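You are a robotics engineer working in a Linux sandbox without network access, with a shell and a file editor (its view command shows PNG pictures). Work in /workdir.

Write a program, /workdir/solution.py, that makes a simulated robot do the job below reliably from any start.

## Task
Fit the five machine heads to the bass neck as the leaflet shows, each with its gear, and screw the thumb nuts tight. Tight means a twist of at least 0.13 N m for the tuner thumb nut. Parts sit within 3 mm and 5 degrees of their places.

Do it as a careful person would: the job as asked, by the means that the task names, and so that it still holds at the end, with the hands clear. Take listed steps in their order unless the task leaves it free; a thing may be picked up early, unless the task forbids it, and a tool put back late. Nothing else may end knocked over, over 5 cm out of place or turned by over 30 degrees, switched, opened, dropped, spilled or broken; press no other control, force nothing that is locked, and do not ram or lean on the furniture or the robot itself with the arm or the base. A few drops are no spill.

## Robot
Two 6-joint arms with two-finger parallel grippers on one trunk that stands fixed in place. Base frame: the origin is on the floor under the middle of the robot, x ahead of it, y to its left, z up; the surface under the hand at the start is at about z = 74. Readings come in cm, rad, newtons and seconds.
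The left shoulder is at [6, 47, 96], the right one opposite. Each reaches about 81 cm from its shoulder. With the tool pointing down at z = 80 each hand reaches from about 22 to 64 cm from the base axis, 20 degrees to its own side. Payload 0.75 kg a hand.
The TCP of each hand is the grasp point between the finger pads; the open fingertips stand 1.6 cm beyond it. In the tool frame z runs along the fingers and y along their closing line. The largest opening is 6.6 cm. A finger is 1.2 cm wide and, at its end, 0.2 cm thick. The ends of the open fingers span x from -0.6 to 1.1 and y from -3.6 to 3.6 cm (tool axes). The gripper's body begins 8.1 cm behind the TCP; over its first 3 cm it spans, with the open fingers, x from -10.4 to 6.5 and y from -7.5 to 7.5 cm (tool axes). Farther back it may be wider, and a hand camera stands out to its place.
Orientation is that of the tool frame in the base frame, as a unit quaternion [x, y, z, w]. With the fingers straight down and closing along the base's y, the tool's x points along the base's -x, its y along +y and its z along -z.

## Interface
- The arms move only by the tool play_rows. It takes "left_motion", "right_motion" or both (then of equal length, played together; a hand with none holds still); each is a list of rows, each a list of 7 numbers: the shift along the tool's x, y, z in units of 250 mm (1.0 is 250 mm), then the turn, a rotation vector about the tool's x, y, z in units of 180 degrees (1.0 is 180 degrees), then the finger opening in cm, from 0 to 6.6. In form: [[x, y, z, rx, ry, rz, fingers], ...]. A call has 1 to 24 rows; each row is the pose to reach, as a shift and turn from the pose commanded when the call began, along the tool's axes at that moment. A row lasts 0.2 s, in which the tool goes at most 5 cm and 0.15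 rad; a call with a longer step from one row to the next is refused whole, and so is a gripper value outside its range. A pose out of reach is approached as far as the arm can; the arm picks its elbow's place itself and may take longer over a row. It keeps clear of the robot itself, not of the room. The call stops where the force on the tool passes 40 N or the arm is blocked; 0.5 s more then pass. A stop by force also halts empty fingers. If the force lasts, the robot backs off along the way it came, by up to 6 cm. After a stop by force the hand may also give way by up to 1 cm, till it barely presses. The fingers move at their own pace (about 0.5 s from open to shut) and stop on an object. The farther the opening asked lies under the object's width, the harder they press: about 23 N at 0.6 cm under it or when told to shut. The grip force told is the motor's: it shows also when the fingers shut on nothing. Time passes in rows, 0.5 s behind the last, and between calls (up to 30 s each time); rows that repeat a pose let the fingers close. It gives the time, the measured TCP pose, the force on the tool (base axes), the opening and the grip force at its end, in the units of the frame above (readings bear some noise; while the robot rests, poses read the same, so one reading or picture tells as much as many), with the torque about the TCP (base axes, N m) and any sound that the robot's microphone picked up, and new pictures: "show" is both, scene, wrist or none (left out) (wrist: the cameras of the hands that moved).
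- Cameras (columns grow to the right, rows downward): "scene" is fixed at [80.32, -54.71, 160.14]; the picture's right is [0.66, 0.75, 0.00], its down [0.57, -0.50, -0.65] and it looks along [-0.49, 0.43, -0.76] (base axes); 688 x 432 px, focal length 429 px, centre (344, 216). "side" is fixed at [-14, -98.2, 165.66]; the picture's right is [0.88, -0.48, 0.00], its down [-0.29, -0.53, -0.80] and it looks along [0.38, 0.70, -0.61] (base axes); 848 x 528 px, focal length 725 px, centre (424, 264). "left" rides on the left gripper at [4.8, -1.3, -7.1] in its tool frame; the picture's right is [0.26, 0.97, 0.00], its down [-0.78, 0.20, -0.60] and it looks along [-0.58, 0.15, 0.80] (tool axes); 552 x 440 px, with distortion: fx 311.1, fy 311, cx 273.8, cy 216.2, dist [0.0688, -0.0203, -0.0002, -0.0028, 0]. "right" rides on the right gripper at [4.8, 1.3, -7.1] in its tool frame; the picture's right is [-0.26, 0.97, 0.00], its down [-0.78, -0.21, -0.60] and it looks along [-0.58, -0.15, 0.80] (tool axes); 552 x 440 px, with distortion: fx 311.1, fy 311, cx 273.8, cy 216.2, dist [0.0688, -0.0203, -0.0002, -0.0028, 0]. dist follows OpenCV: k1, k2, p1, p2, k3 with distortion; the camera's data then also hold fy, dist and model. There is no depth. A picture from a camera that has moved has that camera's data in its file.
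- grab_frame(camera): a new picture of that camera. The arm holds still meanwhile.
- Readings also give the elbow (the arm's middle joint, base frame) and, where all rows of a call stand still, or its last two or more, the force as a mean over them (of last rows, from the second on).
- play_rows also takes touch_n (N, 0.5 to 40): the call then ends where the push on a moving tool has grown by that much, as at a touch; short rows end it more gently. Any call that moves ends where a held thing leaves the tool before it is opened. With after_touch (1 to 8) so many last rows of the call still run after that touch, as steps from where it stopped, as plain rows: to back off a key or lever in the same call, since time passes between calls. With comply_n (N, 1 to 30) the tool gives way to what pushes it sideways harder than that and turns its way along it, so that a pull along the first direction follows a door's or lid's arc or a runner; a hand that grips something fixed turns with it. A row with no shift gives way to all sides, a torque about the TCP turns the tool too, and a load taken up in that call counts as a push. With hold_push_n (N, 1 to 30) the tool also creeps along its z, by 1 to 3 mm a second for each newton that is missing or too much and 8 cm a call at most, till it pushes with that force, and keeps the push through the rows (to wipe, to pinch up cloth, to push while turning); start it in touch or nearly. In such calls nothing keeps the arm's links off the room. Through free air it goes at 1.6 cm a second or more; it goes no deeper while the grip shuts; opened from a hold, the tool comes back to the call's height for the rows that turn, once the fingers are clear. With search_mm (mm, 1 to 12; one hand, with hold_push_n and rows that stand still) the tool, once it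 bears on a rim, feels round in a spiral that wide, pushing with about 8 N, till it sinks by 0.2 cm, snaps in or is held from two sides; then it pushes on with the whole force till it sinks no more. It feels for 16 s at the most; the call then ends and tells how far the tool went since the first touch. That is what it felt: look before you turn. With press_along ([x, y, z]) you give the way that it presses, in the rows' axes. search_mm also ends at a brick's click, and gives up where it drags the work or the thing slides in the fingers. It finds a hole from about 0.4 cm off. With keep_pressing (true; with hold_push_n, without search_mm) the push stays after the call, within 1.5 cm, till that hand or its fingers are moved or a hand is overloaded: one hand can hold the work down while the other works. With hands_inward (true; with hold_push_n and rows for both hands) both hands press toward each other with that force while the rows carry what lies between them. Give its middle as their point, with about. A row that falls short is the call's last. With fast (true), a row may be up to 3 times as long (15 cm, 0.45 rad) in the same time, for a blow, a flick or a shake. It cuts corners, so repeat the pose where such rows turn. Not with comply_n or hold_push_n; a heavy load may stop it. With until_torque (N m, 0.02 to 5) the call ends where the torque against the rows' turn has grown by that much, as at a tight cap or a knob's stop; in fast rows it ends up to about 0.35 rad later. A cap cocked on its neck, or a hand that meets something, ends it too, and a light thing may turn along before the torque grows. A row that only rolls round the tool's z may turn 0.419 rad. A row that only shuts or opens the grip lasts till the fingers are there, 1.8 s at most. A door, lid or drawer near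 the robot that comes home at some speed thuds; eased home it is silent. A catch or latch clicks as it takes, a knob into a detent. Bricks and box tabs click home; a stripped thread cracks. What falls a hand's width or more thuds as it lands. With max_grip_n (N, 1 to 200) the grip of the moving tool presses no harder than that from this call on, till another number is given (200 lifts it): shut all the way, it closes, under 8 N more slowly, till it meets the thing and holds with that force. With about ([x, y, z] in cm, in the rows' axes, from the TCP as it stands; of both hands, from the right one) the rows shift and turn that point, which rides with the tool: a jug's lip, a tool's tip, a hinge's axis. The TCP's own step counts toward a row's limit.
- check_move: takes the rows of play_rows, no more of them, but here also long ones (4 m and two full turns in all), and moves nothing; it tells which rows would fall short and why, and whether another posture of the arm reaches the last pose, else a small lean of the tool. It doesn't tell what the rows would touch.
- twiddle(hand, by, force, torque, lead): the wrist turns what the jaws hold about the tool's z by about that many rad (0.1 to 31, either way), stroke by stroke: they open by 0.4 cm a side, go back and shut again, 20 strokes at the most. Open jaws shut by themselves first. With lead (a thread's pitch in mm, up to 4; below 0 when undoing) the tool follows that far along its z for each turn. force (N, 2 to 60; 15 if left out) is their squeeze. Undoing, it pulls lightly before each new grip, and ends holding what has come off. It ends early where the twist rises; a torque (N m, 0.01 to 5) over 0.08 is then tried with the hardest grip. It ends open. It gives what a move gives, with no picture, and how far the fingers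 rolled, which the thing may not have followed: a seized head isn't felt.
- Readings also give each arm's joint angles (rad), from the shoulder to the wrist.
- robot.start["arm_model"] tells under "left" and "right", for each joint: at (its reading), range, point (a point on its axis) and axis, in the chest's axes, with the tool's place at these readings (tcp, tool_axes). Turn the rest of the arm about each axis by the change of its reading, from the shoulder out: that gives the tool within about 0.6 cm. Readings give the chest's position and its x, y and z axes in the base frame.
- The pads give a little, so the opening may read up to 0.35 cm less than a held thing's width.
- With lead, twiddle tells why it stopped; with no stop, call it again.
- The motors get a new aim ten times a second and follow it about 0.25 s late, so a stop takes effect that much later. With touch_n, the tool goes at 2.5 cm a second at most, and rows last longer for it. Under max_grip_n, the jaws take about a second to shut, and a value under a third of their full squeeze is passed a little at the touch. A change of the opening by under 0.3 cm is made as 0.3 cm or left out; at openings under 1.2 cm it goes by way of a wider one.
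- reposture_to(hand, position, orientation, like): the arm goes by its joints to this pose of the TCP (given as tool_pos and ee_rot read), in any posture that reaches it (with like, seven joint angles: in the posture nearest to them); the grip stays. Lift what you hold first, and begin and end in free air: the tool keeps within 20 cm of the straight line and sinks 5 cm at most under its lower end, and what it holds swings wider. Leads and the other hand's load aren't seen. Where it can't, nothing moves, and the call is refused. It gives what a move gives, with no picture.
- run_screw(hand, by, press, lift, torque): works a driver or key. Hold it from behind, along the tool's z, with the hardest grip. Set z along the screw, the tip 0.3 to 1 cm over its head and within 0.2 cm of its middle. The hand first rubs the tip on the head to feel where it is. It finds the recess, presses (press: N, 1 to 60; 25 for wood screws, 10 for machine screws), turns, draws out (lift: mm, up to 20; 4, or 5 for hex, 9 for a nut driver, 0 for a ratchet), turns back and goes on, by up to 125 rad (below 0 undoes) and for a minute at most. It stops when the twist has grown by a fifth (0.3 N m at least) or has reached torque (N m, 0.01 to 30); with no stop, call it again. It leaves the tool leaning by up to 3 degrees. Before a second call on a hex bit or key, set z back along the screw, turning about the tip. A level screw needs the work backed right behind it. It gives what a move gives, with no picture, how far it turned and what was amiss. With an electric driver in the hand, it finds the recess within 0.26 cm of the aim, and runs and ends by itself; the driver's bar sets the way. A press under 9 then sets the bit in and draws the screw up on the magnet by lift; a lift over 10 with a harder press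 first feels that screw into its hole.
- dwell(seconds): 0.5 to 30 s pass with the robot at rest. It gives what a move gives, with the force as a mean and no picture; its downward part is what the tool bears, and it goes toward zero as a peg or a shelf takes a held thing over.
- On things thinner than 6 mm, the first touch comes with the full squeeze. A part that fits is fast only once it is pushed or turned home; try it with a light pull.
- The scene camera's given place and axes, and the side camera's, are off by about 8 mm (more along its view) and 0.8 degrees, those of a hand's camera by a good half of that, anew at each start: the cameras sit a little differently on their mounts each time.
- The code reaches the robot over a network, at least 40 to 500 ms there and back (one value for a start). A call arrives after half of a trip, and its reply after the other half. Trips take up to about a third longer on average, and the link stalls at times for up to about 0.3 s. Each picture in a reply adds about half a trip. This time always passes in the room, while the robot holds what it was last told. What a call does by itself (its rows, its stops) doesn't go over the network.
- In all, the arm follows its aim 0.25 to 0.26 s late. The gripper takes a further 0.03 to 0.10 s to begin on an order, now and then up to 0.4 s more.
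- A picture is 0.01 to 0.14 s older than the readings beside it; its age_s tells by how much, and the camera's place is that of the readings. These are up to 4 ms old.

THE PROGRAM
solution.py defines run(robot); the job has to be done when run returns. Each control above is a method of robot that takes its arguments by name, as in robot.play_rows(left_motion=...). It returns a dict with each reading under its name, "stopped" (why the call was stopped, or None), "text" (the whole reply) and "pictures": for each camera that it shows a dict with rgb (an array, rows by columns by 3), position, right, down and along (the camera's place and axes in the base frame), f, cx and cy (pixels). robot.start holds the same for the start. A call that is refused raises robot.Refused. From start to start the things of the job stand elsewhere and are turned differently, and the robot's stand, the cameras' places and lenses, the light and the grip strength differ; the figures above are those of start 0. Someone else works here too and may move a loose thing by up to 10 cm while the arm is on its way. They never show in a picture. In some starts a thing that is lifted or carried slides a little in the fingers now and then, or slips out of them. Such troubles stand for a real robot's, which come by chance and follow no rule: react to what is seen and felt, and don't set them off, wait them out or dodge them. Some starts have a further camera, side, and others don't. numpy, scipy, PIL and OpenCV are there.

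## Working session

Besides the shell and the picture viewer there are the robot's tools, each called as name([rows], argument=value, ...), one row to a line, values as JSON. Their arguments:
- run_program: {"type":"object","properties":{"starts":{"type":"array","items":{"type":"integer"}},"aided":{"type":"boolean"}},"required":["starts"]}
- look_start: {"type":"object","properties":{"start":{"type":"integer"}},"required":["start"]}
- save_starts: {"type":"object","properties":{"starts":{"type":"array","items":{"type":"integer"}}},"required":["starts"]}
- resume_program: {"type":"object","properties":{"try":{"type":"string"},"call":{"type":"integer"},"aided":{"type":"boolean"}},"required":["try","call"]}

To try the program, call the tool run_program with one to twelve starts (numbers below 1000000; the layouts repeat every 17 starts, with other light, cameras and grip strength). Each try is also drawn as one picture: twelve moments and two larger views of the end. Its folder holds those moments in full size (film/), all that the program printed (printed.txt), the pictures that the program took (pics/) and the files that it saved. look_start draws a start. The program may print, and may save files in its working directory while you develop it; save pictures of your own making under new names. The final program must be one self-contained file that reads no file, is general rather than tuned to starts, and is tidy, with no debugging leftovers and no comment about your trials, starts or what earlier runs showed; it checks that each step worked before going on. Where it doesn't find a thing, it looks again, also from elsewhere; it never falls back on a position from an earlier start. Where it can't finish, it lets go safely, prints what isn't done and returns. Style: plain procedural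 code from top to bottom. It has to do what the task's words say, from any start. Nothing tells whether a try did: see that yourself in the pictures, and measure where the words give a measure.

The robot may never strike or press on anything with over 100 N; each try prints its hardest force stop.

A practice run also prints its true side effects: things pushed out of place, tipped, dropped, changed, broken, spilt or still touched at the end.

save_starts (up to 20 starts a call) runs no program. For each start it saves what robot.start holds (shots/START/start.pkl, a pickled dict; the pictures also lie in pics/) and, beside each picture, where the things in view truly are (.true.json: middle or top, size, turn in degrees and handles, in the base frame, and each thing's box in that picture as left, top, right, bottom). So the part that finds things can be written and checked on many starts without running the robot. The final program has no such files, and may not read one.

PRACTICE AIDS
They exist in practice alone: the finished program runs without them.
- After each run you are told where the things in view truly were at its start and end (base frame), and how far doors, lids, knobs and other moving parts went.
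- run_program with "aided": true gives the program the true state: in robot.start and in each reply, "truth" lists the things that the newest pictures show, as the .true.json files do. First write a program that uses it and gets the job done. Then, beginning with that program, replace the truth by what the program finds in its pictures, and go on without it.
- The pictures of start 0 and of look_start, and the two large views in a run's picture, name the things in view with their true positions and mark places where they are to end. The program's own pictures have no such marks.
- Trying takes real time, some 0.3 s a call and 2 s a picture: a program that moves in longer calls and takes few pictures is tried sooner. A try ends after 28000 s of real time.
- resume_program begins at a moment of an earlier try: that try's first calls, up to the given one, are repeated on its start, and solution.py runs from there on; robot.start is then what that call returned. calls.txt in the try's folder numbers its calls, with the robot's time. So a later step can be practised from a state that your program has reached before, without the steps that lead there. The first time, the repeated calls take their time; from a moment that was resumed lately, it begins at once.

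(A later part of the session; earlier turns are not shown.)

```bash
cd /workdir && cat src/60_grasps.py src/65_handle.py
```

```text
# ---------------------------------------------------------------- grasps, and the way from one to the next

TIP = np.array([0.39, 0.0, 1.62])   # the middle of the fingertips' edge
LEANS = np.radians([-62, -58, -54, -50, -46, -41, -35, -28, -20, -10, 0, 10, 20, 28, 35, 41, 46, 50, 54, 58, 62])


def pinches(name, frame, depth, bearings, leans, width, play_, cost):
    """Grasps about the frame's z: the fingers close across it and their lowest corner lies depth below its origin."""
    grasps = []
    for bearing in np.radians(bearings):
        for lean in leans:
            R, edge = DOWN @ rot_y(lean), 0.51 * np.sign(lean)
            corner = np.array([edge * np.cos(2 * lean), 0, -depth])
            T = frame @ pose(rot_z(bearing)) @ pose(R, corner - R @ (TIP - [edge, 0, 0]))
            grasps.append(SimpleNamespace(name=name, T=T, width=width, opening=width + 2 * play_, cost=cost + 0.3 * lean ** 2))
    return grasps


def fits_round(shape, grasp):
    """Whether the fingers pass the rest of the part as they close."""
    dense = np.linspace(1.62, -6, 40)
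    fingers = np.vstack([finger(side, opening, dense) for side in (-1, 1)
                         for opening in np.linspace(grasp.width + 0.3, grasp.opening + 0.2, 3)])
    fingers = np.vstack([fingers, (fingers[:-2] + fingers[2:]) / 2])
    return distance(shape.solids, apply(grasp.T, fingers)).min() > 0.11


def head_grasps():
    round_ = np.arange(0, 360, 7.5)
    grasps = pinches("stud and worm", pose(p=[0, 1.0, 0.7]), 0.38, (0, 180), LEANS, 2.69, 0.55, 0.0)
    grasps += pinches("stud", pose(p=[0, 0, 0.7]), 0.38, round_, LEANS, 0.68, 0.6, 0.9)
    grasps += pinches("plate", pose(p=[0, 0, 0.09]), 0.4, (90, 270), LEANS, 3.08, 0.55, 0.1)
    grasps += pinches("paddle", pose(p=[5.35, 1.94, 0.69]), 0.5, range(0, 360, 30), LEANS[4:-4:2], 3.3, 0.55, 0.8)
    for a in np.radians(range(0, 360, 30)):
        grasps += pinches("post", pose(rot_z(a) @ rot_y(np.pi / 2), [0, 0, -1.9]), 0.5, (0, 180), LEANS[4:-4:2], 1.38, 0.6, 0.6)
    return [grasp for grasp in grasps if fits_round(HEAD, grasp)]


def nut_grasps():
    """The first kind serves to screw a nut on; the others get it out of a corner or turn it up."""
    middle = pose(p=NUT.middle)
    grasps = pinches("rim", middle, 0.35, [0], LEANS, 1.75, 0.575, 0.0)
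    grasps += pinches("top", middle, -0.05, [0], LEANS[3:-3], 1.75, 0.35, 0.7)
    for tilt in (-0.22, 0.22):
        grasps += pinches("top", middle @ pose(rot_x(tilt)), 0.05, [0], LEANS[3:-3], 1.75, 0.35, 0.9)
    grasps += pinches("foot", middle @ pose(rot_x(np.pi)), 0.35, [0], LEANS[::2], 1.75, 0.575, 0.0)
    grasps += pinches("side", middle @ pose(rot_y(np.pi / 2)), 0.3, (0, 180), LEANS[8:-8], 1.75, 0.35, 0.2)
    return grasps + pinches("ends", middle @ pose(rot_y(np.pi / 2)), 0.3, (90, 270), LEANS[6:-6], 1.1, 0.45, 0.2)


SPINS = np.array([pose(rot_z(a)) for a in np.radians(range(0, 360, 10))])
HEAD.grasps, HEAD.spins = head_grasps(), SPINS[:1]
GEAR.grasps, GEAR.spins = pinches("rim", pose(p=[0, 0, 0.35]), 0.25, [0], LEANS, 2.65, 0.5, 0.0), SPINS
NUT.grasps, NUT.spins = nut_grasps(), SPINS
LYING = Rotation.align_vectors([UP], [[0.1, -0.844, 0.527]])[0].as_matrix()
HEAD.rests = [rot_z(a) @ LYING for a in np.radians(range(0, 360, 20))]
GEAR.rests = [np.eye(3)]
NUT.rests = [np.eye(3)] * 3 + [rot_z(a) @ rot_y(np.pi / 2) for a in np.radians(range(0, 360, 45))]
# How far each part needs room to rise, and how far it is lifted before it can be drawn back along the fingers.
HEAD.rise, GEAR.rise, NUT.rise = 4.0, 1.8, 1.6
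HEAD.lift, GEAR.lift, NUT.lift = 4.0, 1.8, 0.4
# Fingers that stand closer than this don't hold the part, whichever way it has turned.
HEAD.thinnest, GEAR.thinnest, NUT.thinnest = 0.25, 0.55, 0.9
# How far a part may be from where it was seen (board's axes), and how far it may slide in the fingers (tool's axes).
HEAD.shift, HEAD.slide = [0.3, 0.3, 0.05, 0.02, 0.02, 0.03], [0.2, 0.06, 0.2, 0.15, 0.15, 0.15]
GEAR.shift = NUT.shift = [0.3, 0.3, 0.01, 0.002, 0.002, 0.002]
GEAR.slide = NUT.slide = [0.1, 0.02, 0.1, 0.005, 0.05, 0.005]


def backed(T, by):
    """Tool poses drawn back along the fingers."""
    return T @ pose(p=[0, 0, -by])


def grasp_costs(hand, grasps, places, solids, rise):
    """How awkward each grasp is on a part at each of these places, with room to rise; infinite if it can't be done."""
    T = (places[:, None] @ np.array([grasp.T for grasp in grasps])).reshape(-1, 4, 4)
    openings, costs = np.tile([grasp.opening for grasp in grasps], len(places)), np.full(len(T), np.inf)
    for opening in np.unique(openings):
        k, points = np.flatnonzero((openings == opening) & (T[:, 2, 2] < -0.4)), gripper_points(opening)
        if len(k):
            reach = np.min([slack(joints_for(hand, P)) for P in (T[k], backed(T[k], 3), shifted(T[k], rise * UP))], 0)
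            k, reach = k[reach > 0.01], reach[reach > 0.01]
            free = room(T[k], points, solids, 0.1) > 0.05
            k, reach = k[free], reach[free]
            beside = np.minimum(room(shifted(T[k], 0.4 * UP), points, solids, 0.45), room(backed(T[k], 3), points, solids, 0.45))
            tight = 2.5 * (0.45 - beside) + 12 * np.maximum(0.3 - reach, 0) ** 2 + 0.4 * (1 + T[k, 2, 2])
            costs[k] = np.where(beside > 0.05, tight, np.inf)
    return costs.reshape(len(places), -1) + [grasp.cost for grasp in grasps]


def cost_table(choices, places, spins, solids, rise):
    """The costs by place, by spin about the part's axis, and by choice of hand and grasp."""
    table = np.zeros((len(places) * len(spins), len(choices)))
    for hand in SIDE:
        own = [k for k, choice in enumerate(choices) if choice[0] == hand]
        if own and len(places):
            table[:, own] = grasp_costs(hand, [choices[k][1] for k in own], (places[:, None] @ spins).reshape(-1, 4, 4), solids, rise)
    return table.reshape(len(places), len(spins), len(choices))


def easiest(shape, choices, places, solids, rise):
    """For each place and each choice of hand and grasp: the least cost, and the part's pose spun to suit it."""
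    table = cost_table(choices, places, shape.spins, solids, rise)
    return table.min(1), places[:, None] @ shape.spins[table.argmin(1)]


NOTCH = np.radians(5)
STROKES = {3: 1.5, 4: 0.8, 5: 0.55, 6: 0.4, 9: 0.0}   # half a stroke's length in notches, and what its shortness costs


def strokes(choices, place, solids):
    """For each choice of hand and grasp, the best stroke about a stud: its cost, the nut's pose midway, half its length."""
    spins = np.array([pose(rot_z(a)) for a in np.arange(72) * NOTCH])
    fit_ = [k for k, (_, grasp) in enumerate(choices) if grasp.name == "rim"]
    table = np.full((len(spins), len(choices)), np.inf)
    table[:, fit_] = cost_table([choices[k] for k in fit_], place[None], spins, solids, NUT.rise)[0]
    costs = np.vstack([np.max([np.roll(table, k, 0) for k in range(-half, half + 1)], 0) + extra for half, extra in STROKES.items()])
    kind, spin = np.divmod(costs.argmin(0), len(spins))
    return costs.min(0), place @ spins[spin], np.array(list(STROKES))[kind] * NOTCH


def all_choices(shape):
    return [(hand, grasp) for hand in SIDE for grasp in shape.grasps]


def resting_places(part, rests):
    """Poses, turned as these rests are, in which the part lies free on the mat between the two arms."""
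    shape, solids, places = part.shape, obstacles(part)[len(BENCH):], []
    spots = corners((-12, -9), range(4, 29, 6), [0]) if shape is HEAD else corners((-13.5, -10.5), range(-8, 23, 6), [0])
    for spot in spots:
        for R in rests:
            low = (np.vstack(shape.pieces) @ R[2]).min()
            places.append(pose(R, (spot - R @ shape.middle) * [1, 1, 0] + (MAT_TOP - low) * UP))
    places = np.array(places)
    points = skin(shape.solids, 1.0) @ np.swapaxes(places[:, :3, :3], 1, 2) + places[:, None, :3, 3]
    places = places[(distance(solids, points).min(1) > (1.2 if shape is HEAD else 2.5)) & (points[..., 0].min(1) > -16.5)]
    return job.random.permutation(places)[:60 if shape is HEAD else 16]


def pick_costs(part, choices, solids):
    """What it costs to take the part where it lies. Grasps that failed there cost more, and tight ones come last."""
    for give in (0, 0.2, 0.4):
        near = solids[:len(BENCH)] + shrunk(solids[len(BENCH):], give)
        costs, poses = (row[0] for row in easiest(part.shape, choices, part.T[None], near, part.shape.rise))
        if np.isfinite(costs).any():
            break
    for k, (hand, grasp) in enumerate(choices):
        costs[k] += sum(0.7 * (gap(T, poses[k] @ grasp.T) < np.array([2, 0.35])).all() for other, T in job.failed if other == hand)
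    return costs + 3 * give, poses


def plan(part, goal):
    """The next move of a part toward its goal: straight there, or to a place on the mat that serves better.

    With no goal, any place on the mat will do. Gives the hand, the grasp, the part's pose before and after as the
    grasp has them, and whether that is the goal.
    """
    shape, solids, choices = part.shape, obstacles(part), all_choices(part.shape)
    first = pick_costs(part, choices, solids)
    if goal is None:
        last = np.full(len(choices), np.inf), first[1]
    elif shape is NUT:
        last = strokes(choices, goal, solids)
    else:
        costs, ends = easiest(shape, choices, np.array([goal, shifted(goal, 0.4 * UP)]), solids, shape.rise)
        higher = np.isinf(costs[0]) & [grasp.name == "plate" for _, grasp in choices]
        last = np.where(higher, costs[1], costs[0]), np.where(higher[:, None, None], ends[1], ends[0])
    table, poses = np.array([first[0], last[0]]), np.array([first[1], last[1]])
    if table.sum(0).min() > table[1].min() + 1.2 or goal is None:
        usable = [np.argsort(row + job.random.uniform(0, 1.5, len(row)))[:min(np.isfinite(row).sum(), 110 if shape is HEAD else 30)] for row in table]
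        chosen = np.unique(np.concatenate([*usable, [table.sum(0).argmin()]]))
        choices = [choices[k] for k in chosen]
        more = easiest(shape, choices, shifted(resting_places(part, shape.rests), 0.1 * UP), solids, 3)
        table, poses = np.vstack([table[:, chosen], more[0]]), np.vstack([poses[:, chosen], shifted(more[1], -0.1 * UP)])
    to_go = np.r_[np.inf, 0, 30 - poses[2:, 0, 2, 2]]
    for _ in range(3):
        onward = (table + to_go[:, None]).min(0)
        to_go[2:] = np.minimum(to_go[2:], 0.6 + (table[2:] + onward).min(1))
    total = table[0] + table + to_go[:, None]
    place, k = np.unravel_index(total.argmin(), total.shape)
    if not np.isfinite(total[place, k]):
        raise Trouble("no hand can get hold of the %s" % shape.name)
    return SimpleNamespace(hand=choices[k][0], grasp=choices[k][1], start=poses[0, k], end=poses[place, k], last=place == 1,
                           cost=total[place, k])


# ---------------------------------------------------------------- picking up and putting down

PINCH = pose(p=TIP - 0.4 * UP)


def held_pose(hand):
    return tool(hand) @ job.arm[hand].hold


def grips(hand, grasp):
    """Whether the fingers stand as wide as this grasp needs."""
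    return -min(0.5, grasp.width / 4) < job.arm[hand].width - grasp.width < 0.15


def note_hold(hand, T):
    """The fingers have shut on a part at T, which has centred it between them."""
    arm = job.arm[hand]
    meant = inv(arm.grasp.T)
    arm.hold = shifted(meant, (inv(tool(hand)) @ T - meant)[:3, 3] * [1, 0, 1])
    arm.first = arm.hold  # DEV


def check_hold(hand):
    """Look at the part in the fingers and note how it sits there. Gives the picture."""
    arm, view = job.arm[hand], snap(hand)
    shape, sights = arm.part.shape, in_hand([view])
    fits = [fit(shape, sights, arm.hold, shape.slide, (4, 3, 2), PINCH)]
    for swings in (np.linspace(-1, 1, 9), np.linspace(1.25, 2 * np.pi - 1.25, 16)):
        if shape is HEAD and max(share for _, share in fits) < 0.7:
            swung = [turned(arm.hold, [0, a, 0], PINCH[:3, 3]) for a in swings]
            fits += [fit(shape, sights, T, shape.slide, (10, 8, 6, 4, 3, 2), PINCH) for T in swung]
    hold, share = max(fits, key=lambda found: found[1] * cover(sights, shape, found[0])[0])
    n = len(outline(view, sights[0][1] @ hold, shape)[0])
    if n > (50 if shape is HEAD else 100) and share > 0.5:
        arm.hold = hold
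    arm.part.T = held_pose(hand)
    keep(view, 'hold', held=arm.hold, shape=shape.look, first=arm.first); print('   hold n %d share %.2f like %.2f w %.2f' % (n, share, cover(sights, shape, arm.hold)[0], arm.width), (inv(arm.first) @ hold)[:3, 3].round(2), np.degrees(turn_of(inv(arm.first) @ hold)).round(1))  # DEV
    if not grips(hand, arm.grasp) or shape is HEAD and share <= 0.5:
        raise Trouble("the %s has slipped in the fingers" % shape.name)
    return view


def actual_grasp(hand):
    arm = job.arm[hand]
    return SimpleNamespace(**{**vars(arm.grasp), "T": inv(arm.hold)})


def check_reach(hand, place):
    """Make sure that the part, as it now sits in the fingers, can still be brought to its place."""
    arm, grasp = job.arm[hand], actual_grasp(hand)
    solids = BENCH + shrunk(obstacles()[len(BENCH):], 0.15)
    crooked = gap(grasp.T, arm.grasp.T)[1] > 0.1
    if slack(joints_for(hand, np.array([place, shifted(place, arm.part.shape.rise * UP)]) @ grasp.T)).min() < -0.03 or \
            crooked and np.isinf(grasp_costs(hand, [grasp], shifted(place, 0.2 * UP)[None], solids, 1)[0, 0]):
        raise Trouble("the %s sits too crooked in the fingers" % arm.part.shape.name)


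def pick(part, step):
    """Close in on the part, with a last look on the way, take it and lift it."""
    hand, grasp, shape, arm = step.hand, step.grasp, part.shape, job.arm[step.hand]
    part.T = step.start
    job.failed.append((hand, part.T @ grasp.T))
    park(OTHER[hand])
    travel(hand, backed(part.T @ grasp.T, 3), grasp.opening)
    for back in (2.0, 1.2):
        view = snap(hand)
        T, quality = refit(part, [view], shape.shift)
        keep(view, 'last', H=T, shape=shape.look); print('   last look q %.2f' % quality, (T - part.T)[:3, 3].round(2), np.degrees(gap(T, part.T)[1]).round(1))  # DEV
        if quality < 0.4 or gap(T, part.T)[0] > 0.7:
            raise Trouble("the %s no longer lies where it was seen" % shape.name)
        part.T = T
        move(hand, backed(part.T @ grasp.T, back), 0.5)
    move(hand, backed(part.T @ grasp.T, 0.5), 0.3)
    settle(hand, part.T @ grasp.T, 0.15)
    tell(hand, 'at part', part.T @ grasp.T)  # DEV
    set_fingers(hand, 0)
    tell(hand, 'shut', part.T @ grasp.T)  # DEV
    if not grips(hand, grasp):
        raise Trouble("the fingers missed the %s" % shape.name)
    arm.part, arm.grasp = part, grasp
    note_hold(hand, part.T)
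    move(hand, shifted(tool(hand), shape.lift * UP), 0.5)
    if shape.lift < shape.rise:
        move(hand, backed(tool(hand), 2.5), 0.5)
    check_hold(hand)
    job.failed.pop()


def let_go(hand):
    """Open the fingers and draw them back."""
    arm = job.arm[hand]
    arm.part.T, arm.part = held_pose(hand), None
    set_fingers(hand, arm.grasp.opening)
    move(hand, backed(tool(hand), 3), 0.6)


def lower(hand, place, height, learn=0.6, step=0.3):
    """Bring the held part to a height over a place. Gives the height that it got to."""
    move(hand, shifted(place, height * UP) @ inv(job.arm[hand].hold), step, learn)
    tell(hand, 'lower %.2f got %s' % (height, (held_pose(hand) - place)[:3, 3].round(2)))  # DEV
    return held_pose(hand)[2, 3] - place[2, 3]


def lift(hand, place, height):
    """Raise the held part straight up until it is about this high over a place."""
    for extra in (0, 0.3, 0.6):
        short = height - (held_pose(hand) - place)[2, 3]
        if short > 0.25:
            move(hand, shifted(tool(hand), (short + extra) * UP), 0.3, 0)
            tell(hand, 'lift %.2f got %s' % (height, (held_pose(hand) - place)[:3, 3].round(2)))  # DEV


def hover(hand, place, height):
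    """Bring the held part well over a place and ease it down to the height."""
    for above in (0.2, 0.1, 0.0):
        lower(hand, place, height + above)
        if norm((held_pose(hand) - place)[:3, 3] - (height + above) * UP) < 0.1:
            break


def carry(hand, place, height):
    """Take the held part to a height over its place, and look how it sits in the fingers there."""
    check_reach(hand, place)
    travel(hand, shifted(place, height * UP) @ inv(job.arm[hand].hold))
    check_hold(hand)
    check_reach(hand, place)


def put_down(hand, place):
    """Lay the held part on the mat."""
    carry(hand, place, 3)
    lower(hand, place, 0.8, step=0.6)
    lower(hand, place, 0.0, 0)
    let_go(hand)


# ---------------------------------------------------------------- fitting the parts

# The step by which each part is lowered to feel for its hole or stud, and at how many spots it is tried.
HEAD.probe, GEAR.probe, NUT.probe = 0.3, 0.4, 0.5
HEAD.attempts, GEAR.attempts, NUT.attempts = 12, 14, 14
SPOTS = corners(np.arange(-15, 16) * 0.03, np.arange(-15, 16) * 0.03, [0])
STUD_SPREAD = [0.12, 0.12, 0.04, 0.002, 0.002, 0.02]   # how far a fitted head may seem to be from where it was seen


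def fitted(shape, seat):
    return next((part for part in job.parts if part.shape is shape and part.seat == seat), None)


def touch_down(hand, place, rim):
    """Lower the held part by short steps until it is well past the rim or stands on something. Gives its height."""
    step = job.arm[hand].part.shape.probe
    hover(hand, place, rim + 0.2)
    height = lower(hand, place, rim + 0.1 - step, 0)
    for _ in range(5):
        if height < rim - 0.33:
            break
        before, height = height, lower(hand, place, max(height - step, rim - 0.25 - step), 0)
        if before - height < 0.04:
            break
    return height


def comes_off(hand, seat):
    """Lift the held part off what it stands on. A nut that has taken its thread brings the head along and goes back."""
    part, low = job.arm[hand].part, held_pose(hand)
    lift(hand, low, 0.85)
    if part.shape is not NUT:
        return True
    head, view, part.T = fitted(HEAD, seat), snap(hand), held_pose(hand)
    risen = shifted(head.T, (part.T - low)[2, 3] * UP)
    down, up = (refit(head, [view], STUD_SPREAD, start=T)[1] for T in (head.T, risen))
    keep(view, 'hangs', H=risen); print('   hangs? down %.2f up %.2f by %.2f' % (down, up, (risen - head.T)[2, 3]))  # DEV
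    if up < max(down + 0.1, 0.45):
        return True
    lower(hand, low, 0.3)
    lower(hand, low, -0.15, 0)
    return False


def feel_in(hand, place, seat, rim, depth):
    """Try the held part wherever its hole or stud is likeliest to be, until it sinks this deep below the rim."""
    shape, chance = job.arm[hand].part.shape, np.exp(-0.5 * (norm(SPOTS, axis=1) / 0.16) ** 2)
    for attempt in range(shape.attempts):
        there = shifted(place, SPOTS[ndimage.gaussian_filter(chance.reshape(31, 31), 3).argmax()])
        if attempt and shape is HEAD:
            check_hold(hand)
            check_reach(hand, shifted(place, 0.4 * UP))
        height = touch_down(hand, there, rim)
        tried = (held_pose(hand) - place)[:3, 3] * [1, 1, 0]
        if height < rim - depth or not comes_off(hand, seat):
            print('IN', shape.name, 'after', attempt, (held_pose(hand) - place)[:3, 3].round(2))  # DEV
            return there
        chance *= 1 - 0.9 * np.exp(-0.5 * (norm(SPOTS - tried, axis=1) / 0.08) ** 2)
    raise Trouble("the %s doesn't go in" % shape.name)


def find_neck(view):
    """Note how far the neck has shifted in its rests, from the holes that this picture shows past the parts."""
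    C, arm, shifts = camera(view), job.arm[view.hand], []
    covered = hidden(view).copy()
    for part in job.parts:
        if part.seat is not None or part is arm.part:
            covered |= silhouette(view, inv(C) @ part.T, part.shape)
    covered, spots = cv2.dilate(covered, np.ones((7, 7), np.uint8)), dark_spots(view)[:, :2]
    for k, hole in enumerate(HOLES[:10]):
        pixel = project(view, apply(inv(C), hole + job.neck))
        if in_frame(view, pixel, 10) and not covered[int(pixel[1]), int(pixel[0])]:
            pixel = min([pixel, *spots], key=lambda spot: norm(spot - pixel) or 12)
            for _ in range(2):
                pixel = None if pixel is None else hole_middle(view, C, k, pixel)
            if pixel is not None:
                shifts.append(on_level(view, C, pixel, NECK_TOP)[0] - hole)
    print('   holes', np.round(shifts, 2).tolist())  # DEV
    job.neck = np.median(shifts, 0) if shifts else job.neck


def insert_head(hand, place, seat):
    """Put the post through its hole and the pin into the small one; lower the head as far as the fingers can go."""
    release = place[2, 3] - NECK_TOP
    carry(hand, place, HEAD.rise + 0.2 - release)
    lower(hand, place, 3.8 - release)
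    find_neck(check_hold(hand))
    place = feel_in(hand, shifted(SEATS[seat], job.neck), seat, 3.1, 0.33)
    for height in (1.7, 0.9):
        lower(hand, place, height, 0.3)
    for yaw in (0, 0.05, -0.05, 0.1, -0.1):
        if lower(hand, place @ pose(rot_z(yaw)), 0.7 * release - 0.2 - 3 * abs(yaw), 0, 0.15) < 0.7 * release + 0.22:
            break
    let_go(hand)


def find_stud(view, seat):
    """The foot of a machine head's stud, as this picture has it."""
    head = fitted(HEAD, seat)
    T, quality = refit(head, [view], STUD_SPREAD)
    keep(view, 'stud', H=T); print('   stud q %.2f' % quality, (T - head.T)[:3, 3].round(2))  # DEV
    return (T if quality > 0.45 else head.T)[:3, 3]


def over_stud(hand, place, seat):
    """Bring the held gear or nut over a stud. Gives its place by where the picture shows that machine head."""
    rise = job.arm[hand].part.shape.rise
    carry(hand, place, rise)
    lower(hand, place, rise - 0.2)
    return shifted(place, find_stud(check_hold(hand), seat) - fitted(HEAD, seat).T[:3, 3])


def insert_gear(hand, place, seat):
    """Thread the gear onto the stud and let it slide down. If the fingers feel it still up on the shoulder, do it again."""
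    arm = job.arm[hand]
    for _ in range(4):
        there = feel_in(hand, over_stud(hand, place, seat), seat, 0.5, 0.28)
        set_fingers(hand, arm.grasp.opening)
        settle(hand, shifted(there, 0.08 * UP) @ arm.grasp.T, 0.15)
        set_fingers(hand, arm.grasp.width - 0.8)
        tell(hand, 'feel gear', there @ arm.grasp.T)  # DEV
        if not grips(hand, arm.grasp):
            return let_go(hand)
        set_fingers(hand, 0)
        note_hold(hand, shifted(there, -0.18 * UP))
        lift(hand, place, GEAR.rise)
    raise Trouble("the gear doesn't slide down the stud")
```

```bash
cd /workdir && cat src/70_screw.py src/80_job.py; cat dev/tools.py exp/full.py exp/heads.py dev/lib.py dev/sum.sh dev/build.py
```

```text
# ---------------------------------------------------------------- screwing a thumb nut

FLAT = np.pi / 4      # a nut has eight flats and settles between the fingers on a pair of them
RUN = 42              # flats by which a nut surely runs free from the tip of the stud
GRIP_LEVEL = 1.05     # the fingers work as on a nut this far over the headstock
PRESS = 0.15          # and aim this much lower while they turn it


def swing(hand, midway, grasp, angle, height=0.0, opening=None, learn=0.0):
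    """Turn the hand about the upright axis of a nut, to an angle from midway."""
    now = turn_of(inv(midway) @ tool(hand) @ inv(grasp.T))[2]
    angles = np.linspace(now, angle, int(abs(angle - now) / 0.135) + 2)[1:]
    poses = np.array([shifted(midway, height * UP) @ pose(rot_z(a)) for a in angles]) @ grasp.T
    follow(hand, joints_for(hand, poses), opening, learn)


def stroke(hand, midway, grasp, half, steps, grip=True):
    """Go back with open fingers, grip the nut and turn it on by steps. Gives the twist and the opening after each."""
    arm, felt = job.arm[hand], []
    swing(hand, midway, grasp, half, 0, grasp.opening, 0.5)
    for angle in np.linspace(half, -half, steps + 1)[1:]:
        swing(hand, midway, grasp, angle, -PRESS * grip, 0 if grip else None)
        felt.append((arm.moment[2], arm.width))
        aside = (tool(hand) @ inv(grasp.T) - midway)[:3, 3]
        print('   stroke %d %s a %.2f Mz %.2f w %.2f g %.0f F %s at %s %s' % (job.robot.n, 'grip' if grip else 'idle', angle, arm.moment[2], arm.width, job.reply[hand + '_grip_force'], arm.force, aside.round(2), said()[:200] if 'heard' in said() or 'crack' in said() else ''))  # DEV
        if arm.width < 1.2:
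            raise Trouble("the thumb nut isn't between the fingers")
        if norm(aside[:2]) > 0.4:
            break
    return np.array(felt).T


def insert_nut(hand, place, seat):
    """Set the nut on the tip of the stud, turn it back until its thread can take, and give it a first turn."""
    arm, grasp, nut = job.arm[hand], job.arm[hand].grasp, job.arm[hand].part
    half = strokes([(hand, grasp)], place, obstacles())[2][0]
    place = over_stud(hand, place, seat)
    beside = shifted(place, 0.55 * tool(hand)[:3, 1] * [1, 1, 0])
    rim = touch_down(hand, beside, 0.14)
    if comes_off(hand, seat):
        feel_in(hand, place, seat, rim, 0.085)
    midway, as_held = pose(place[:3, :3], held_pose(hand)[:3, 3]), actual_grasp(hand)
    nut.T, nut.flats, arm.part = held_pose(hand), round(2 * half / FLAT), None
    swing(hand, midway, as_held, half, -PRESS)
    swing(hand, midway, as_held, -half, -PRESS - 0.05)
    tell(hand, 'first turn, half %.2f rim %.2f' % (half, rim))  # DEV
    midway[2, 3] = NECK_TOP + GRIP_LEVEL + 0.2
    while nut.flats < 8:
        stroke(hand, midway, grasp, half, 1)
        nut.flats += round(2 * half / FLAT)
    set_fingers(hand, grasp.opening)
    move(hand, backed(tool(hand), 3), 0.6)


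def tighten(nut, seat):
    """Run a nut down its stud, then go on by short strokes until the hardest grip slips over its corners. Gives the hand."""
    choices, place = all_choices(NUT), pose(p=[*fitted(HEAD, seat).T[:2, 3], NECK_TOP + GRIP_LEVEL])
    costs, middles, halves = strokes(choices, shifted(place, 0.2 * UP), obstacles(nut))
    k = np.argmin(costs + [0.5 * nut.worked.count(choice) for choice in range(len(costs))])
    if np.isinf(costs[k]):
        raise Trouble("no hand can turn the thumb nut")
    (hand, grasp), midway, half = choices[k], shifted(middles[k], -0.2 * UP), halves[k]
    print('TIGHTEN', job.robot.n, 't%.0f' % job.reply['clock'], seat, hand, 'lean', np.degrees(np.arcsin(grasp.T[2, 0])).round(), 'half %.2f cost %.2f' % (half, costs[k]))  # DEV
    nut.worked.append(k)
    park(OTHER[hand])
    travel(hand, backed(midway @ grasp.T, 3), grasp.opening)
    move(hand, backed(midway @ grasp.T, 2.2), 0.5)
    midway[:2, 3] = find_stud(snap(hand), seat)[:2]
    for back in (1.2, 0.5, 0.0):
        move(hand, backed(midway @ grasp.T, back), 0.4)
    idle = stroke(hand, midway, grasp, half, 1, False)[0, 0]
    while nut.flats < RUN:
        nut.flats += round(2 * half / FLAT) if stroke(hand, midway, grasp, half, 1)[0, 0] < idle + 0.17 else RUN
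    half, firm = min(half, 5 * NOTCH), 0
    idle = np.median(stroke(hand, midway, grasp, half, 3, False)[0])
    for _ in range(40):
        twists, widths = stroke(hand, midway, grasp, half, 3)
        firm = firm + 1 if twists.max() > idle + 0.1 and (np.ptp(widths) > 0.04 or len(widths) < 3) else max(firm - 1, 0)
        print('   firm', firm)  # DEV
        if firm == 3:
            break
    set_fingers(hand, grasp.opening)
    move(hand, backed(tool(hand), 3), 0.6)
    if firm < 3:
        raise Trouble("the thumb nut doesn't get tight")
    return hand


# ---------------------------------------------------------------- the job

# Height over the headstock at which each part ends, and at which the fingers bring it.
HEAD.level, HEAD.release, HEAD.insert = 0.0, 0.0, insert_head
GEAR.level, GEAR.release, GEAR.insert = 0.17, 1.0, insert_gear
NUT.level, NUT.release, NUT.insert = 0.87, 1.36, insert_nut


def seat_pose(shape, seat, height):
    base = shifted(SEATS[seat], job.neck) if shape is HEAD else pose(p=[*fitted(HEAD, seat).T[:2, 3], NECK_TOP])
    return shifted(base, height * UP)


def sits(part, seat, height):
    """Whether a part is on this seat, and at most this much higher than it is to end."""
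    goal = seat_pose(part.shape, seat, part.shape.level)
    off = middle_of(part) - apply(goal, part.shape.middle)
    square = gap(part.T, goal)[1] < 0.12 if part.shape is HEAD else abs(part.T[2, 2]) > 0.95
    return square and norm(off[:2]) < 0.45 and -0.4 < off[2] < height


def take_as_fitted(part, seat):
    goal = seat_pose(part.shape, seat, part.shape.level)
    yaw = turn_of(inv(goal) @ part.T)[2]
    part.T = pose(goal[:3, :3] @ rot_z(yaw), [*part.T[:2, 3], goal[2, 3]]) if part.shape is HEAD else goal
    part.seat = seat


def check_seat(part, seat, hand, height):
    """Look from two sides, or more if that leaves a doubt, whether a part is on its seat, at most this much too high."""
    shape, goal, views = part.shape, seat_pose(part.shape, seat, part.shape.level), []
    tilt = 0.05 if shape is HEAD else 0.02
    for _ in range(3):
        views = look(hand, apply(goal, shape.middle), 16 if shape is HEAD else 13, 2, earlier=views)
        T, quality = refit(part, views, [0.3, 0.3, 0.5, tilt, tilt, tilt], (10, 8, 6, 4, 3, 2), shifted(goal, 0.25 * UP))
        [keep(v, 'seat', H=T, shape=shape.look) for v in views[-2:]]; print('SEAT', shape.name, seat, (T - goal)[:3, 3].round(2), np.degrees(turn_of(inv(goal) @ T)).round(1), 'q %.2f' % quality)  # DEV
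        if quality > 0.45 and (shape is not GEAR or shows_brass(views, goal)):
            part.T = T
            if sits(part, seat, height):
                return True
    return False


def shows_brass(views, T):
    """Whether any picture shows brass without glare where a gear would be at this pose."""
    pixels = [likeness(view, "matt brass")[silhouette(view, M @ T, GEAR) > hidden(view)] for view, M in on_board(views)]
    return any(like.sum() > 0.12 * len(like) for like in pixels)


def lay_aside(hand):
    """Put the held part down on the mat: as it can rest there if the hand can manage that, or else as it hangs."""
    arm, part = job.arm[hand], job.arm[hand].part
    try:
        lift(hand, pose(p=NECK_TOP * UP), part.shape.release + part.shape.rise)
    except Trouble:
        withdraw(hand)
    bearing = np.arctan2(*(arm.read[:3, 3] - shoulder(hand))[1::-1])
    hanging = [axes_for(lean, bearing, bearing + roll) @ arm.hold[:3, :3] for lean in (0.1, 0.45) for roll in (-1, 0, 1)]
    for rests, height in [(part.shape.rests, 0.2), (hanging, 0.2), (hanging, 1.5)]:
        places = shifted(resting_places(part, rests), height * UP)
        costs, poses = easiest(part.shape, [(hand, actual_grasp(hand))], places, obstacles(), 3)
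        if np.isfinite(costs).any():
            break
    else:
        raise Trouble("there is no place to lay the %s down" % part.shape.name)
    travel(hand, shifted(poses[costs.argmin(), 0], 3 * UP) @ inv(arm.hold))
    try:
        lower(hand, poses[costs.argmin(), 0], 0.0, 0, 0.4)
    finally:
        let_go(hand)


def free_hands():
    """After a mishap: lay down what a hand still holds, look for what it has lost, and draw the hands back."""
    for hand, arm in job.arm.items():
        if arm.part and arm.opening == 0 and set_fingers(hand, 0) > arm.part.shape.thinnest:
            lay_aside(hand)
        lost, arm.part = arm.part, None
        below = np.array([*apply(tool(hand), TIP)[:2], MAT_TOP + 2])
        forget([lost])
        if room(tool(hand)[None], gripper_points(arm.width), obstacles())[0] < 1:
            set_fingers(hand, min(max(arm.opening, arm.width + 1), WIDE))
            withdraw(hand)
        if lost:
            list_parts(look(hand, below, 25, 3), lost.shape, below[:2] - 13, below[:2] + 13)


def recover(trouble):
    print("Trying again:", trouble)
    for _ in range(5):
        try:
            return free_hands()
        except Trouble as further:
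            print("And then:", further)
    raise Trouble("the hands can't be freed")


def clear_headstock():
    """Move the nuts away that the fitted machine heads would put out of reach."""
    heads = [solid for seat in SEATS for solid in placed(seat, HEAD.solids)]
    for nut in loose(NUT):
        if distance(heads, middle_of(nut), 9) < 9:
            now, later = (pick_costs(nut, all_choices(NUT), FURNITURE + more)[0].min() for more in ([], heads))
            print('CLEAR?', middle_of(nut).round(1), now, later)  # DEV
            if later >= max(now + 0.3, 1.2):
                try:
                    inspect(nut)
                    step = plan(nut, None)
                    pick(nut, step)
                    put_down(step.hand, step.end)
                except Trouble as trouble:
                    recover(trouble)


def bring(part, seat):
    """Take a loose part to a seat, by way of the mat if it needs another grasp."""
    shape = part.shape
    for _ in range(5):
        inspect(part)
        for free in range(len(SEATS)):
            if not fitted(shape, free) and sits(part, free, 0.25 if shape is not NUT else 0.75):
                return take_as_fitted(part, free)
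        step = plan(part, seat_pose(shape, seat, shape.release))
        print('PLAN', job.robot.n, 't%.0f' % job.reply['clock'], shape.name, seat, step.hand, step.grasp.name, np.degrees(np.arcsin(step.grasp.T[2, 0] if step.grasp.name != 'post' else 0)).round(), step.start[:3, 3].round(1), 'tilt', np.degrees(np.arccos(step.start[2, 2].clip(-1, 1))).round(), step.end[:3, 3].round(1), step.cost.round(2), 'q %.2f' % part.quality)  # DEV
        pick(part, step)
        if step.last:
            shape.insert(step.hand, step.end, seat)
            if not check_seat(part, seat, step.hand, 0.25 if shape is HEAD else 0.75):
                raise Trouble("the %s doesn't sit right" % shape.name)
            return take_as_fitted(part, seat)
        put_down(step.hand, step.end)


def urgency(part, seat):
    """Near parts come first and those that gave trouble last, but one that is in the way on the seat before all."""
    return -1 if norm(middle_of(part) - SEATS[seat][:3, 3]) < 3 else norm(middle_of(part) - HEADSTOCK) + 15 * part.tries


def fit_part(shape, seat):
    """Get one part onto a seat."""
    for _ in range(14):
        if all(part.tries > 2 for part in loose(shape)):
            survey([shape])
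        if loose(shape):
            part = min(loose(shape), key=lambda p: urgency(p, seat))
            try:
                bring(part, seat)
            except Trouble as trouble:
                part.tries += 1
                recover(trouble)
        if fitted(shape, seat):
            return
    raise Trouble("a %s can't be fitted" % shape.name)


def fit_nut(seat):
    """Get a nut onto a stud and screw it tight."""
    for _ in range(5):
        if not fitted(NUT, seat):
            fit_part(NUT, seat)
        nut = fitted(NUT, seat)
        try:
            if check_seat(nut, seat, tighten(nut, seat), 0.28):
                return take_as_fitted(nut, seat)
        except Trouble as trouble:
            recover(trouble)
        if not check_seat(nut, seat, nearer_hand(middle_of(nut)), 0.75):
            nut.seat = None
    raise Trouble("a thumb nut can't be screwed tight")


def begin(robot):
    job.robot, job.random = robot, np.random.default_rng(0)
    job.parts, job.failed, job.tight, job.surveys, job.neck = [], [], set(), 0, np.zeros(3)
    job.arm = {hand: SimpleNamespace(calibration=np.r_[np.zeros(12), 46.0, -14.0, np.zeros(4)], views=[], casts=[np.zeros(3)],
                                     opening=WIDE, way=np.zeros(6), bias=np.zeros(6), part=None, hold=None,
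                                     information=np.diag(CALIBRATION_SPREAD ** -2.0)) for hand in SIDE}
    note(robot.start)
    for arm in job.arm.values():
        arm.aim = arm.read


def get_ready():
    """Calibrate both arms on the board and list the parts."""
    for hand in SIDE:
        park(OTHER[hand])
        find_board(hand)
        calibrate_arm(hand)
        if not job.arm[OTHER[hand]].views:
            job.arm[OTHER[hand]].calibration[12:15] = job.arm[hand].calibration[12:15]
    survey([HEAD, GEAR, NUT])
    for a in job.arm.values(): a.views = a.views[:1]  # DEV
    [print(p.shape.name, middle_of(p).round(1), round(p.quality, 2)) for p in job.parts]  # DEV


def assemble():
    clear_headstock()
    for shape in (HEAD, GEAR):
        for seat in range(len(SEATS)):
            if not fitted(shape, seat):
                fit_part(shape, seat)
        checkpoint(shape.look)  # DEV
    for seat in range(len(SEATS)):
        fit_nut(seat)
        job.tight.add(seat)
        checkpoint('nut%d' % seat)  # DEV


def run(robot):
    begin(robot)
    try:
        get_ready()
        checkpoint('over')  # DEV
        assemble()
    except (Trouble, robot.Refused) as trouble:
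        print("Giving up:", trouble)
    for step in (free_hands, lambda: park("left"), lambda: park("right")):
        try:
            step()
        except (Trouble, robot.Refused) as trouble:
            print("While clearing the hands:", trouble)
    for seat in range(len(SEATS)):
        missing = [shape.name for shape in (HEAD, GEAR, NUT) if not fitted(shape, seat)]
        if seat not in job.tight:
            print("Not done at hole %d: %s" % (seat + 1, "no " + ", ".join(missing) if missing else "the thumb nut isn't tight"))
    if len(job.tight) == len(SEATS):
        print("All five machine heads are on, each with its gear and a tight thumb nut.")
# ---- development helpers
import pickle as _pk, time as _time, os as _os
np.set_printoptions(suppress=True, precision=3, linewidth=200)
class Counted:
    def __init__(self, robot, n=0):
        self.r, self.n, self.start, self.Refused = robot, n, robot.start, robot.Refused
    def __getattr__(self, name):
        f = getattr(self.r, name)
        def g(**kw):
            self.n += 1
            r = f(**kw)
            if r.get('stopped') or 'out of reach' in r['text']:
                print('  !', self.n, name, ' | '.join(l for l in r['text'].split('\n') if not any(l.startswith(p) for p in ('clock','left_','right_','chest')))[:300])
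            return r
        return g
LOG = []
def keep(view, tag='', **kw):
    small = SimpleNamespace(**{**vars(view), 'maps': {}, 'rgb': cv2.imencode('.jpg', view.rgb, [1, 95, cv2.IMWRITE_JPEG_SAMPLING_FACTOR, cv2.IMWRITE_JPEG_SAMPLING_FACTOR_444])[1]})
    LOG.append(dict(tag=tag, view=small, parts=[(p.shape.look, p.T, p.seat) for p in job.parts], C=camera(view), n=job.robot.n, tools={h: tool(h) for h in SIDE}, q={h: job.arm[h].q for h in SIDE},
                    widths={h: job.arm[h].width for h in SIDE}, **kw))
    return view
def _strip():
    for a in job.arm.values():
        for v in a.views: v.maps = {}
    for e in LOG:
        if 'view' in e: e['view'].maps = {}
_out = open('out.txt', 'w')
_print = print
def print(*a, **k):
    _print(*a, **k, file=_out); _out.flush()
    if a and str(a[0]).startswith(('Giving', 'Not done', 'All five', 'While')): _print(*a)
class _P(_pk.Pickler):
    def persistent_id(s, o):
        for sh in (HEAD, GEAR, NUT):
            if o is sh: return sh.look
class _U(_pk.Unpickler):
    def persistent_load(s, i): return dict(metal=HEAD, brass=GEAR, black=NUT)[i]
def save():
    _strip()
    arms = {h: SimpleNamespace(**{**vars(a), 'part': None}) for h, a in job.arm.items()}
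    _pk.dump(dict(log=LOG, arm=arms), open('log.pkl', 'wb'))
def checkpoint(name):
    _strip()
    d = {k: v for k, v in vars(job).items() if k not in ('robot', 'reply')}
    with open('cp_%s.pkl' % name, 'wb') as f: _P(f).dump(dict(job=d, n=job.robot.n))
    print('checkpoint', name, 'call', job.robot.n, 'clock', job.reply['clock'])
def restore(robot, path):
    d = _U(open(path, 'rb')).load()
    vars(job).update(d['job'])
    job.robot = Counted(robot, d['n'])
    for p in job.parts: p.shape = dict(metal=HEAD, brass=GEAR, black=NUT)[p.shape.look]
    note(robot.start)
    for p in job.parts: vars(p).setdefault('flats', 0); vars(p).setdefault('worked', [])
    if not hasattr(job, 'neck'): job.neck, job.tight = np.zeros(3), set()
def guarded(f):
    import traceback
    def run(robot):
        try: f(robot)
        except Exception as e:
            print(traceback.format_exc()); _print('FAILED', repr(e))
        finally: save()
    return run
def tell(hand, tag='', goal=None):
    a = job.arm[hand]; T = tool(hand)
    s = '' if goal is None else ' miss %s %s' % ((T[:3, 3] - goal[:3, 3]).round(2), np.degrees(turn_of(T[:3, :3] @ goal[:3, :3].T)).round(1))
    print('%d t%.0f %s %s at %s F %s M %s w %.2f g %.0f%s %s' % (job.robot.n, job.reply['clock'], hand[0], tag, T[:3, 3].round(2), a.force, a.moment, a.width, job.reply[hand + '_grip_force'], s, job.reply['stopped'] or ''))
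def said():
    t=job.reply['text']; return ' | '.join(l for l in t.split('\n') if not any(l.startswith(p) for p in ('clock','left_','right_','chest','left joints','right joints')))
_run = run
@guarded
def run(robot):
    _run(Counted(robot))
    print('END', job.robot.n, job.reply['clock'], 'cpu', _time.process_time())
def _heads(robot):
    begin(robot)
    get_ready()
    checkpoint('over')
    clear_headstock()
    for seat in range(5):
        if not fitted(HEAD, seat): fit_part(HEAD, seat)
    checkpoint('metal')
    for seat in range(5):
        if not fitted(GEAR, seat): fit_part(GEAR, seat)
    checkpoint('brass')
@guarded
def run(robot):
    _heads(Counted(robot))
    print('END', job.robot.n, job.reply['clock'], 'cpu', _time.process_time())
LOG=[]
import sys,glob,pickle,time; sys.path.insert(0,'/workdir/dev')
for _f in sorted(glob.glob('/workdir/src/*.py')): exec(compile(open(_f).read(),_f,'exec'))
if 'begin' not in globals(): exec(open('/workdir/dev/init.py').read())
from sheet import sheet
from plot import plot
np.set_printoptions(suppress=True,precision=3,linewidth=200)
exec(open('/workdir/dev/rect.py').read())
exec(open('/workdir/dev/mock.py').read())
import json
def truth(st):
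    """things in the board frame, from the saved start of the same layout"""
    T={}
    for f in glob.glob('/workdir/shots/%d/pics/*.true.json'%(st%17)):
        for t in json.load(open(f))['things']: T[(t['name'],tuple(t['centre']))]=t
    B=[(43.1,-17.5),(43.1,-12.5),(48.1,-17.5),(48.1,-22.5),(48.1,-7.5),(38.1,-12.5),(48.1,-17.5),(53.1,-12.5),(48.1,-17.5),(48.1,-12.5),(48.1,-7.5),(48.1,-17.5),(58.1,-17.5),(43.1,-2.5),(48.1,-12.5),(48.1,-17.5),(43.1,-7.5)][st%17]
    out={'machine head':[],'tuner gear':[],'tuner thumb nut':[]}
    for (n,c),t in T.items():
        if n in out: out[n].append((np.array(c)-[*B,0],t['tilt'],t['yaw']))
    return dict(metal=out['machine head'],brass=out['tuner gear'],black=out['tuner thumb nut']),B

def load(run):
    d=pickle.load(open(glob.glob('/workdir/runs/%s*/log.pkl'%run)[0],'rb')); job.arm=d['arm']; job.parts=[]
    for e in d['log']:
        if 'view' in e and e['view'].rgb.ndim<3: e['view'].rgb=cv2.imdecode(e['view'].rgb,1)
    return d['log']
SH={'metal':HEAD,'brass':GEAR,'black':NUT}
class _U(pickle.Unpickler):
    def persistent_load(s, i): return SH[i]
def load_cp(path):
    vars(job).update(_U(open(glob.glob('/workdir/runs/'+path)[0],'rb')).load()['job'])
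def pic_views(run,lo=1,hi=9999):
    out=[]
    for f in sorted(glob.glob('/workdir/runs/%s/pics/*.json'%run)):
        b=f.split('/')[-1][:-5]
        if 'true' in b: continue
        n,h=b.split('_')[:2]
        if h not in SIDE or not lo<=int(n)<=hi: continue
        j=json.load(open(f)); j=j.get('camera',j)
        C=pose(Rotation.from_matrix(np.stack([j[k] for k in ('right','down','along')],1)).as_matrix(),j['position'])
        q=inverse(h,C@inv(MOUNT[h])); rgb=cv2.imread(f[:-5]+'.png')[...,::-1].copy()
        out.append(SimpleNamespace(n=int(n),hand=h,q=q,width=6.6,K=np.array([[j['f'],0,j['cx']],[0,j['fy'],j['cy']],[0,0,1]]),dist=np.array(j['dist'],float),rgb=rgb,maps={},gains=np.ones(3,np.float32),other=(np.array([0.,0,1.5,0,1.5,0]),6.6)))
    return out
def survey_views(run,count=12,upto=None):
    """the last pictures before the first checkpoint, with that checkpoint loaded"""
    d=_U(open('/workdir/runs/%s/cp_over.pkl'%run,'rb')).load(); vars(job).update(d['job'])
    V=pic_views(run,1,140); k=[i for i in range(1,len(V)) if V[i].hand=='left' and V[i-1].hand=='right'][0]
    nr=sum(nearer_hand(np.array([x,y,76.3]))=='right' for x,y in [(-10, 4), (-10, -12), (-10, -28), (10, -28), (10, -12), (10, 4),(10, 21), (-10, 20)])
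    V=V[k-nr:k-nr+12]
    for v in V:
        v.gains=np.exp(-np.median(job.arm[v.hand].casts[-15:],0)).astype(np.float32)
        s=SIDE[OTHER[v.hand]]; v.other=(inverse(OTHER[v.hand],pose(rot_z(s*0.3)@DOWN,[27,-s*42,100])),6.6)
    return V
def marked(v,t,sc=0.7):
    im=v.rgb.copy()
    for k,col in (('metal',(0,255,255)),('brass',(255,0,255)),('black',(0,255,0))):
        for p,_,_ in t[k]:
            l=apply(inv(camera(v)),p)
            if l[2]>3: cv2.circle(im,tuple(project(v,l).astype(int).tolist()),22,col,1)
    return cv2.resize(im,None,fx=sc,fy=sc,interpolation=cv2.INTER_AREA)
#!/bin/bash
for r in "$@"; do echo "== $r"; grep -E "^(PLAN|SEAT|TIGHTEN|IN|CLEAR|Trying|And then|While|Skipped|  !|checkpoint|Giving|END|Trace|   hangs)" /workdir/runs/$r/out.txt | sed -e 's/machine head/head/; s/thumb nut/nut/; s/  */ /g; s/\.0 / /g' | cut -c1-140; done
import sys,glob
parts=[open(f).read() for f in sorted(glob.glob('/workdir/src/*.py'))]
txt=''.join(parts)
if len(sys.argv)>1:
    if 'def begin(' not in txt: txt+=open('/workdir/dev/init.py').read()
    txt+='\n'+open('/workdir/dev/tools.py').read()
    for f in sys.argv[1:]: txt+='\n'+open(f).read()
open('/workdir/solution.py','w').write(txt.rstrip()+'\n')
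compile(txt,'solution.py','exec')
```

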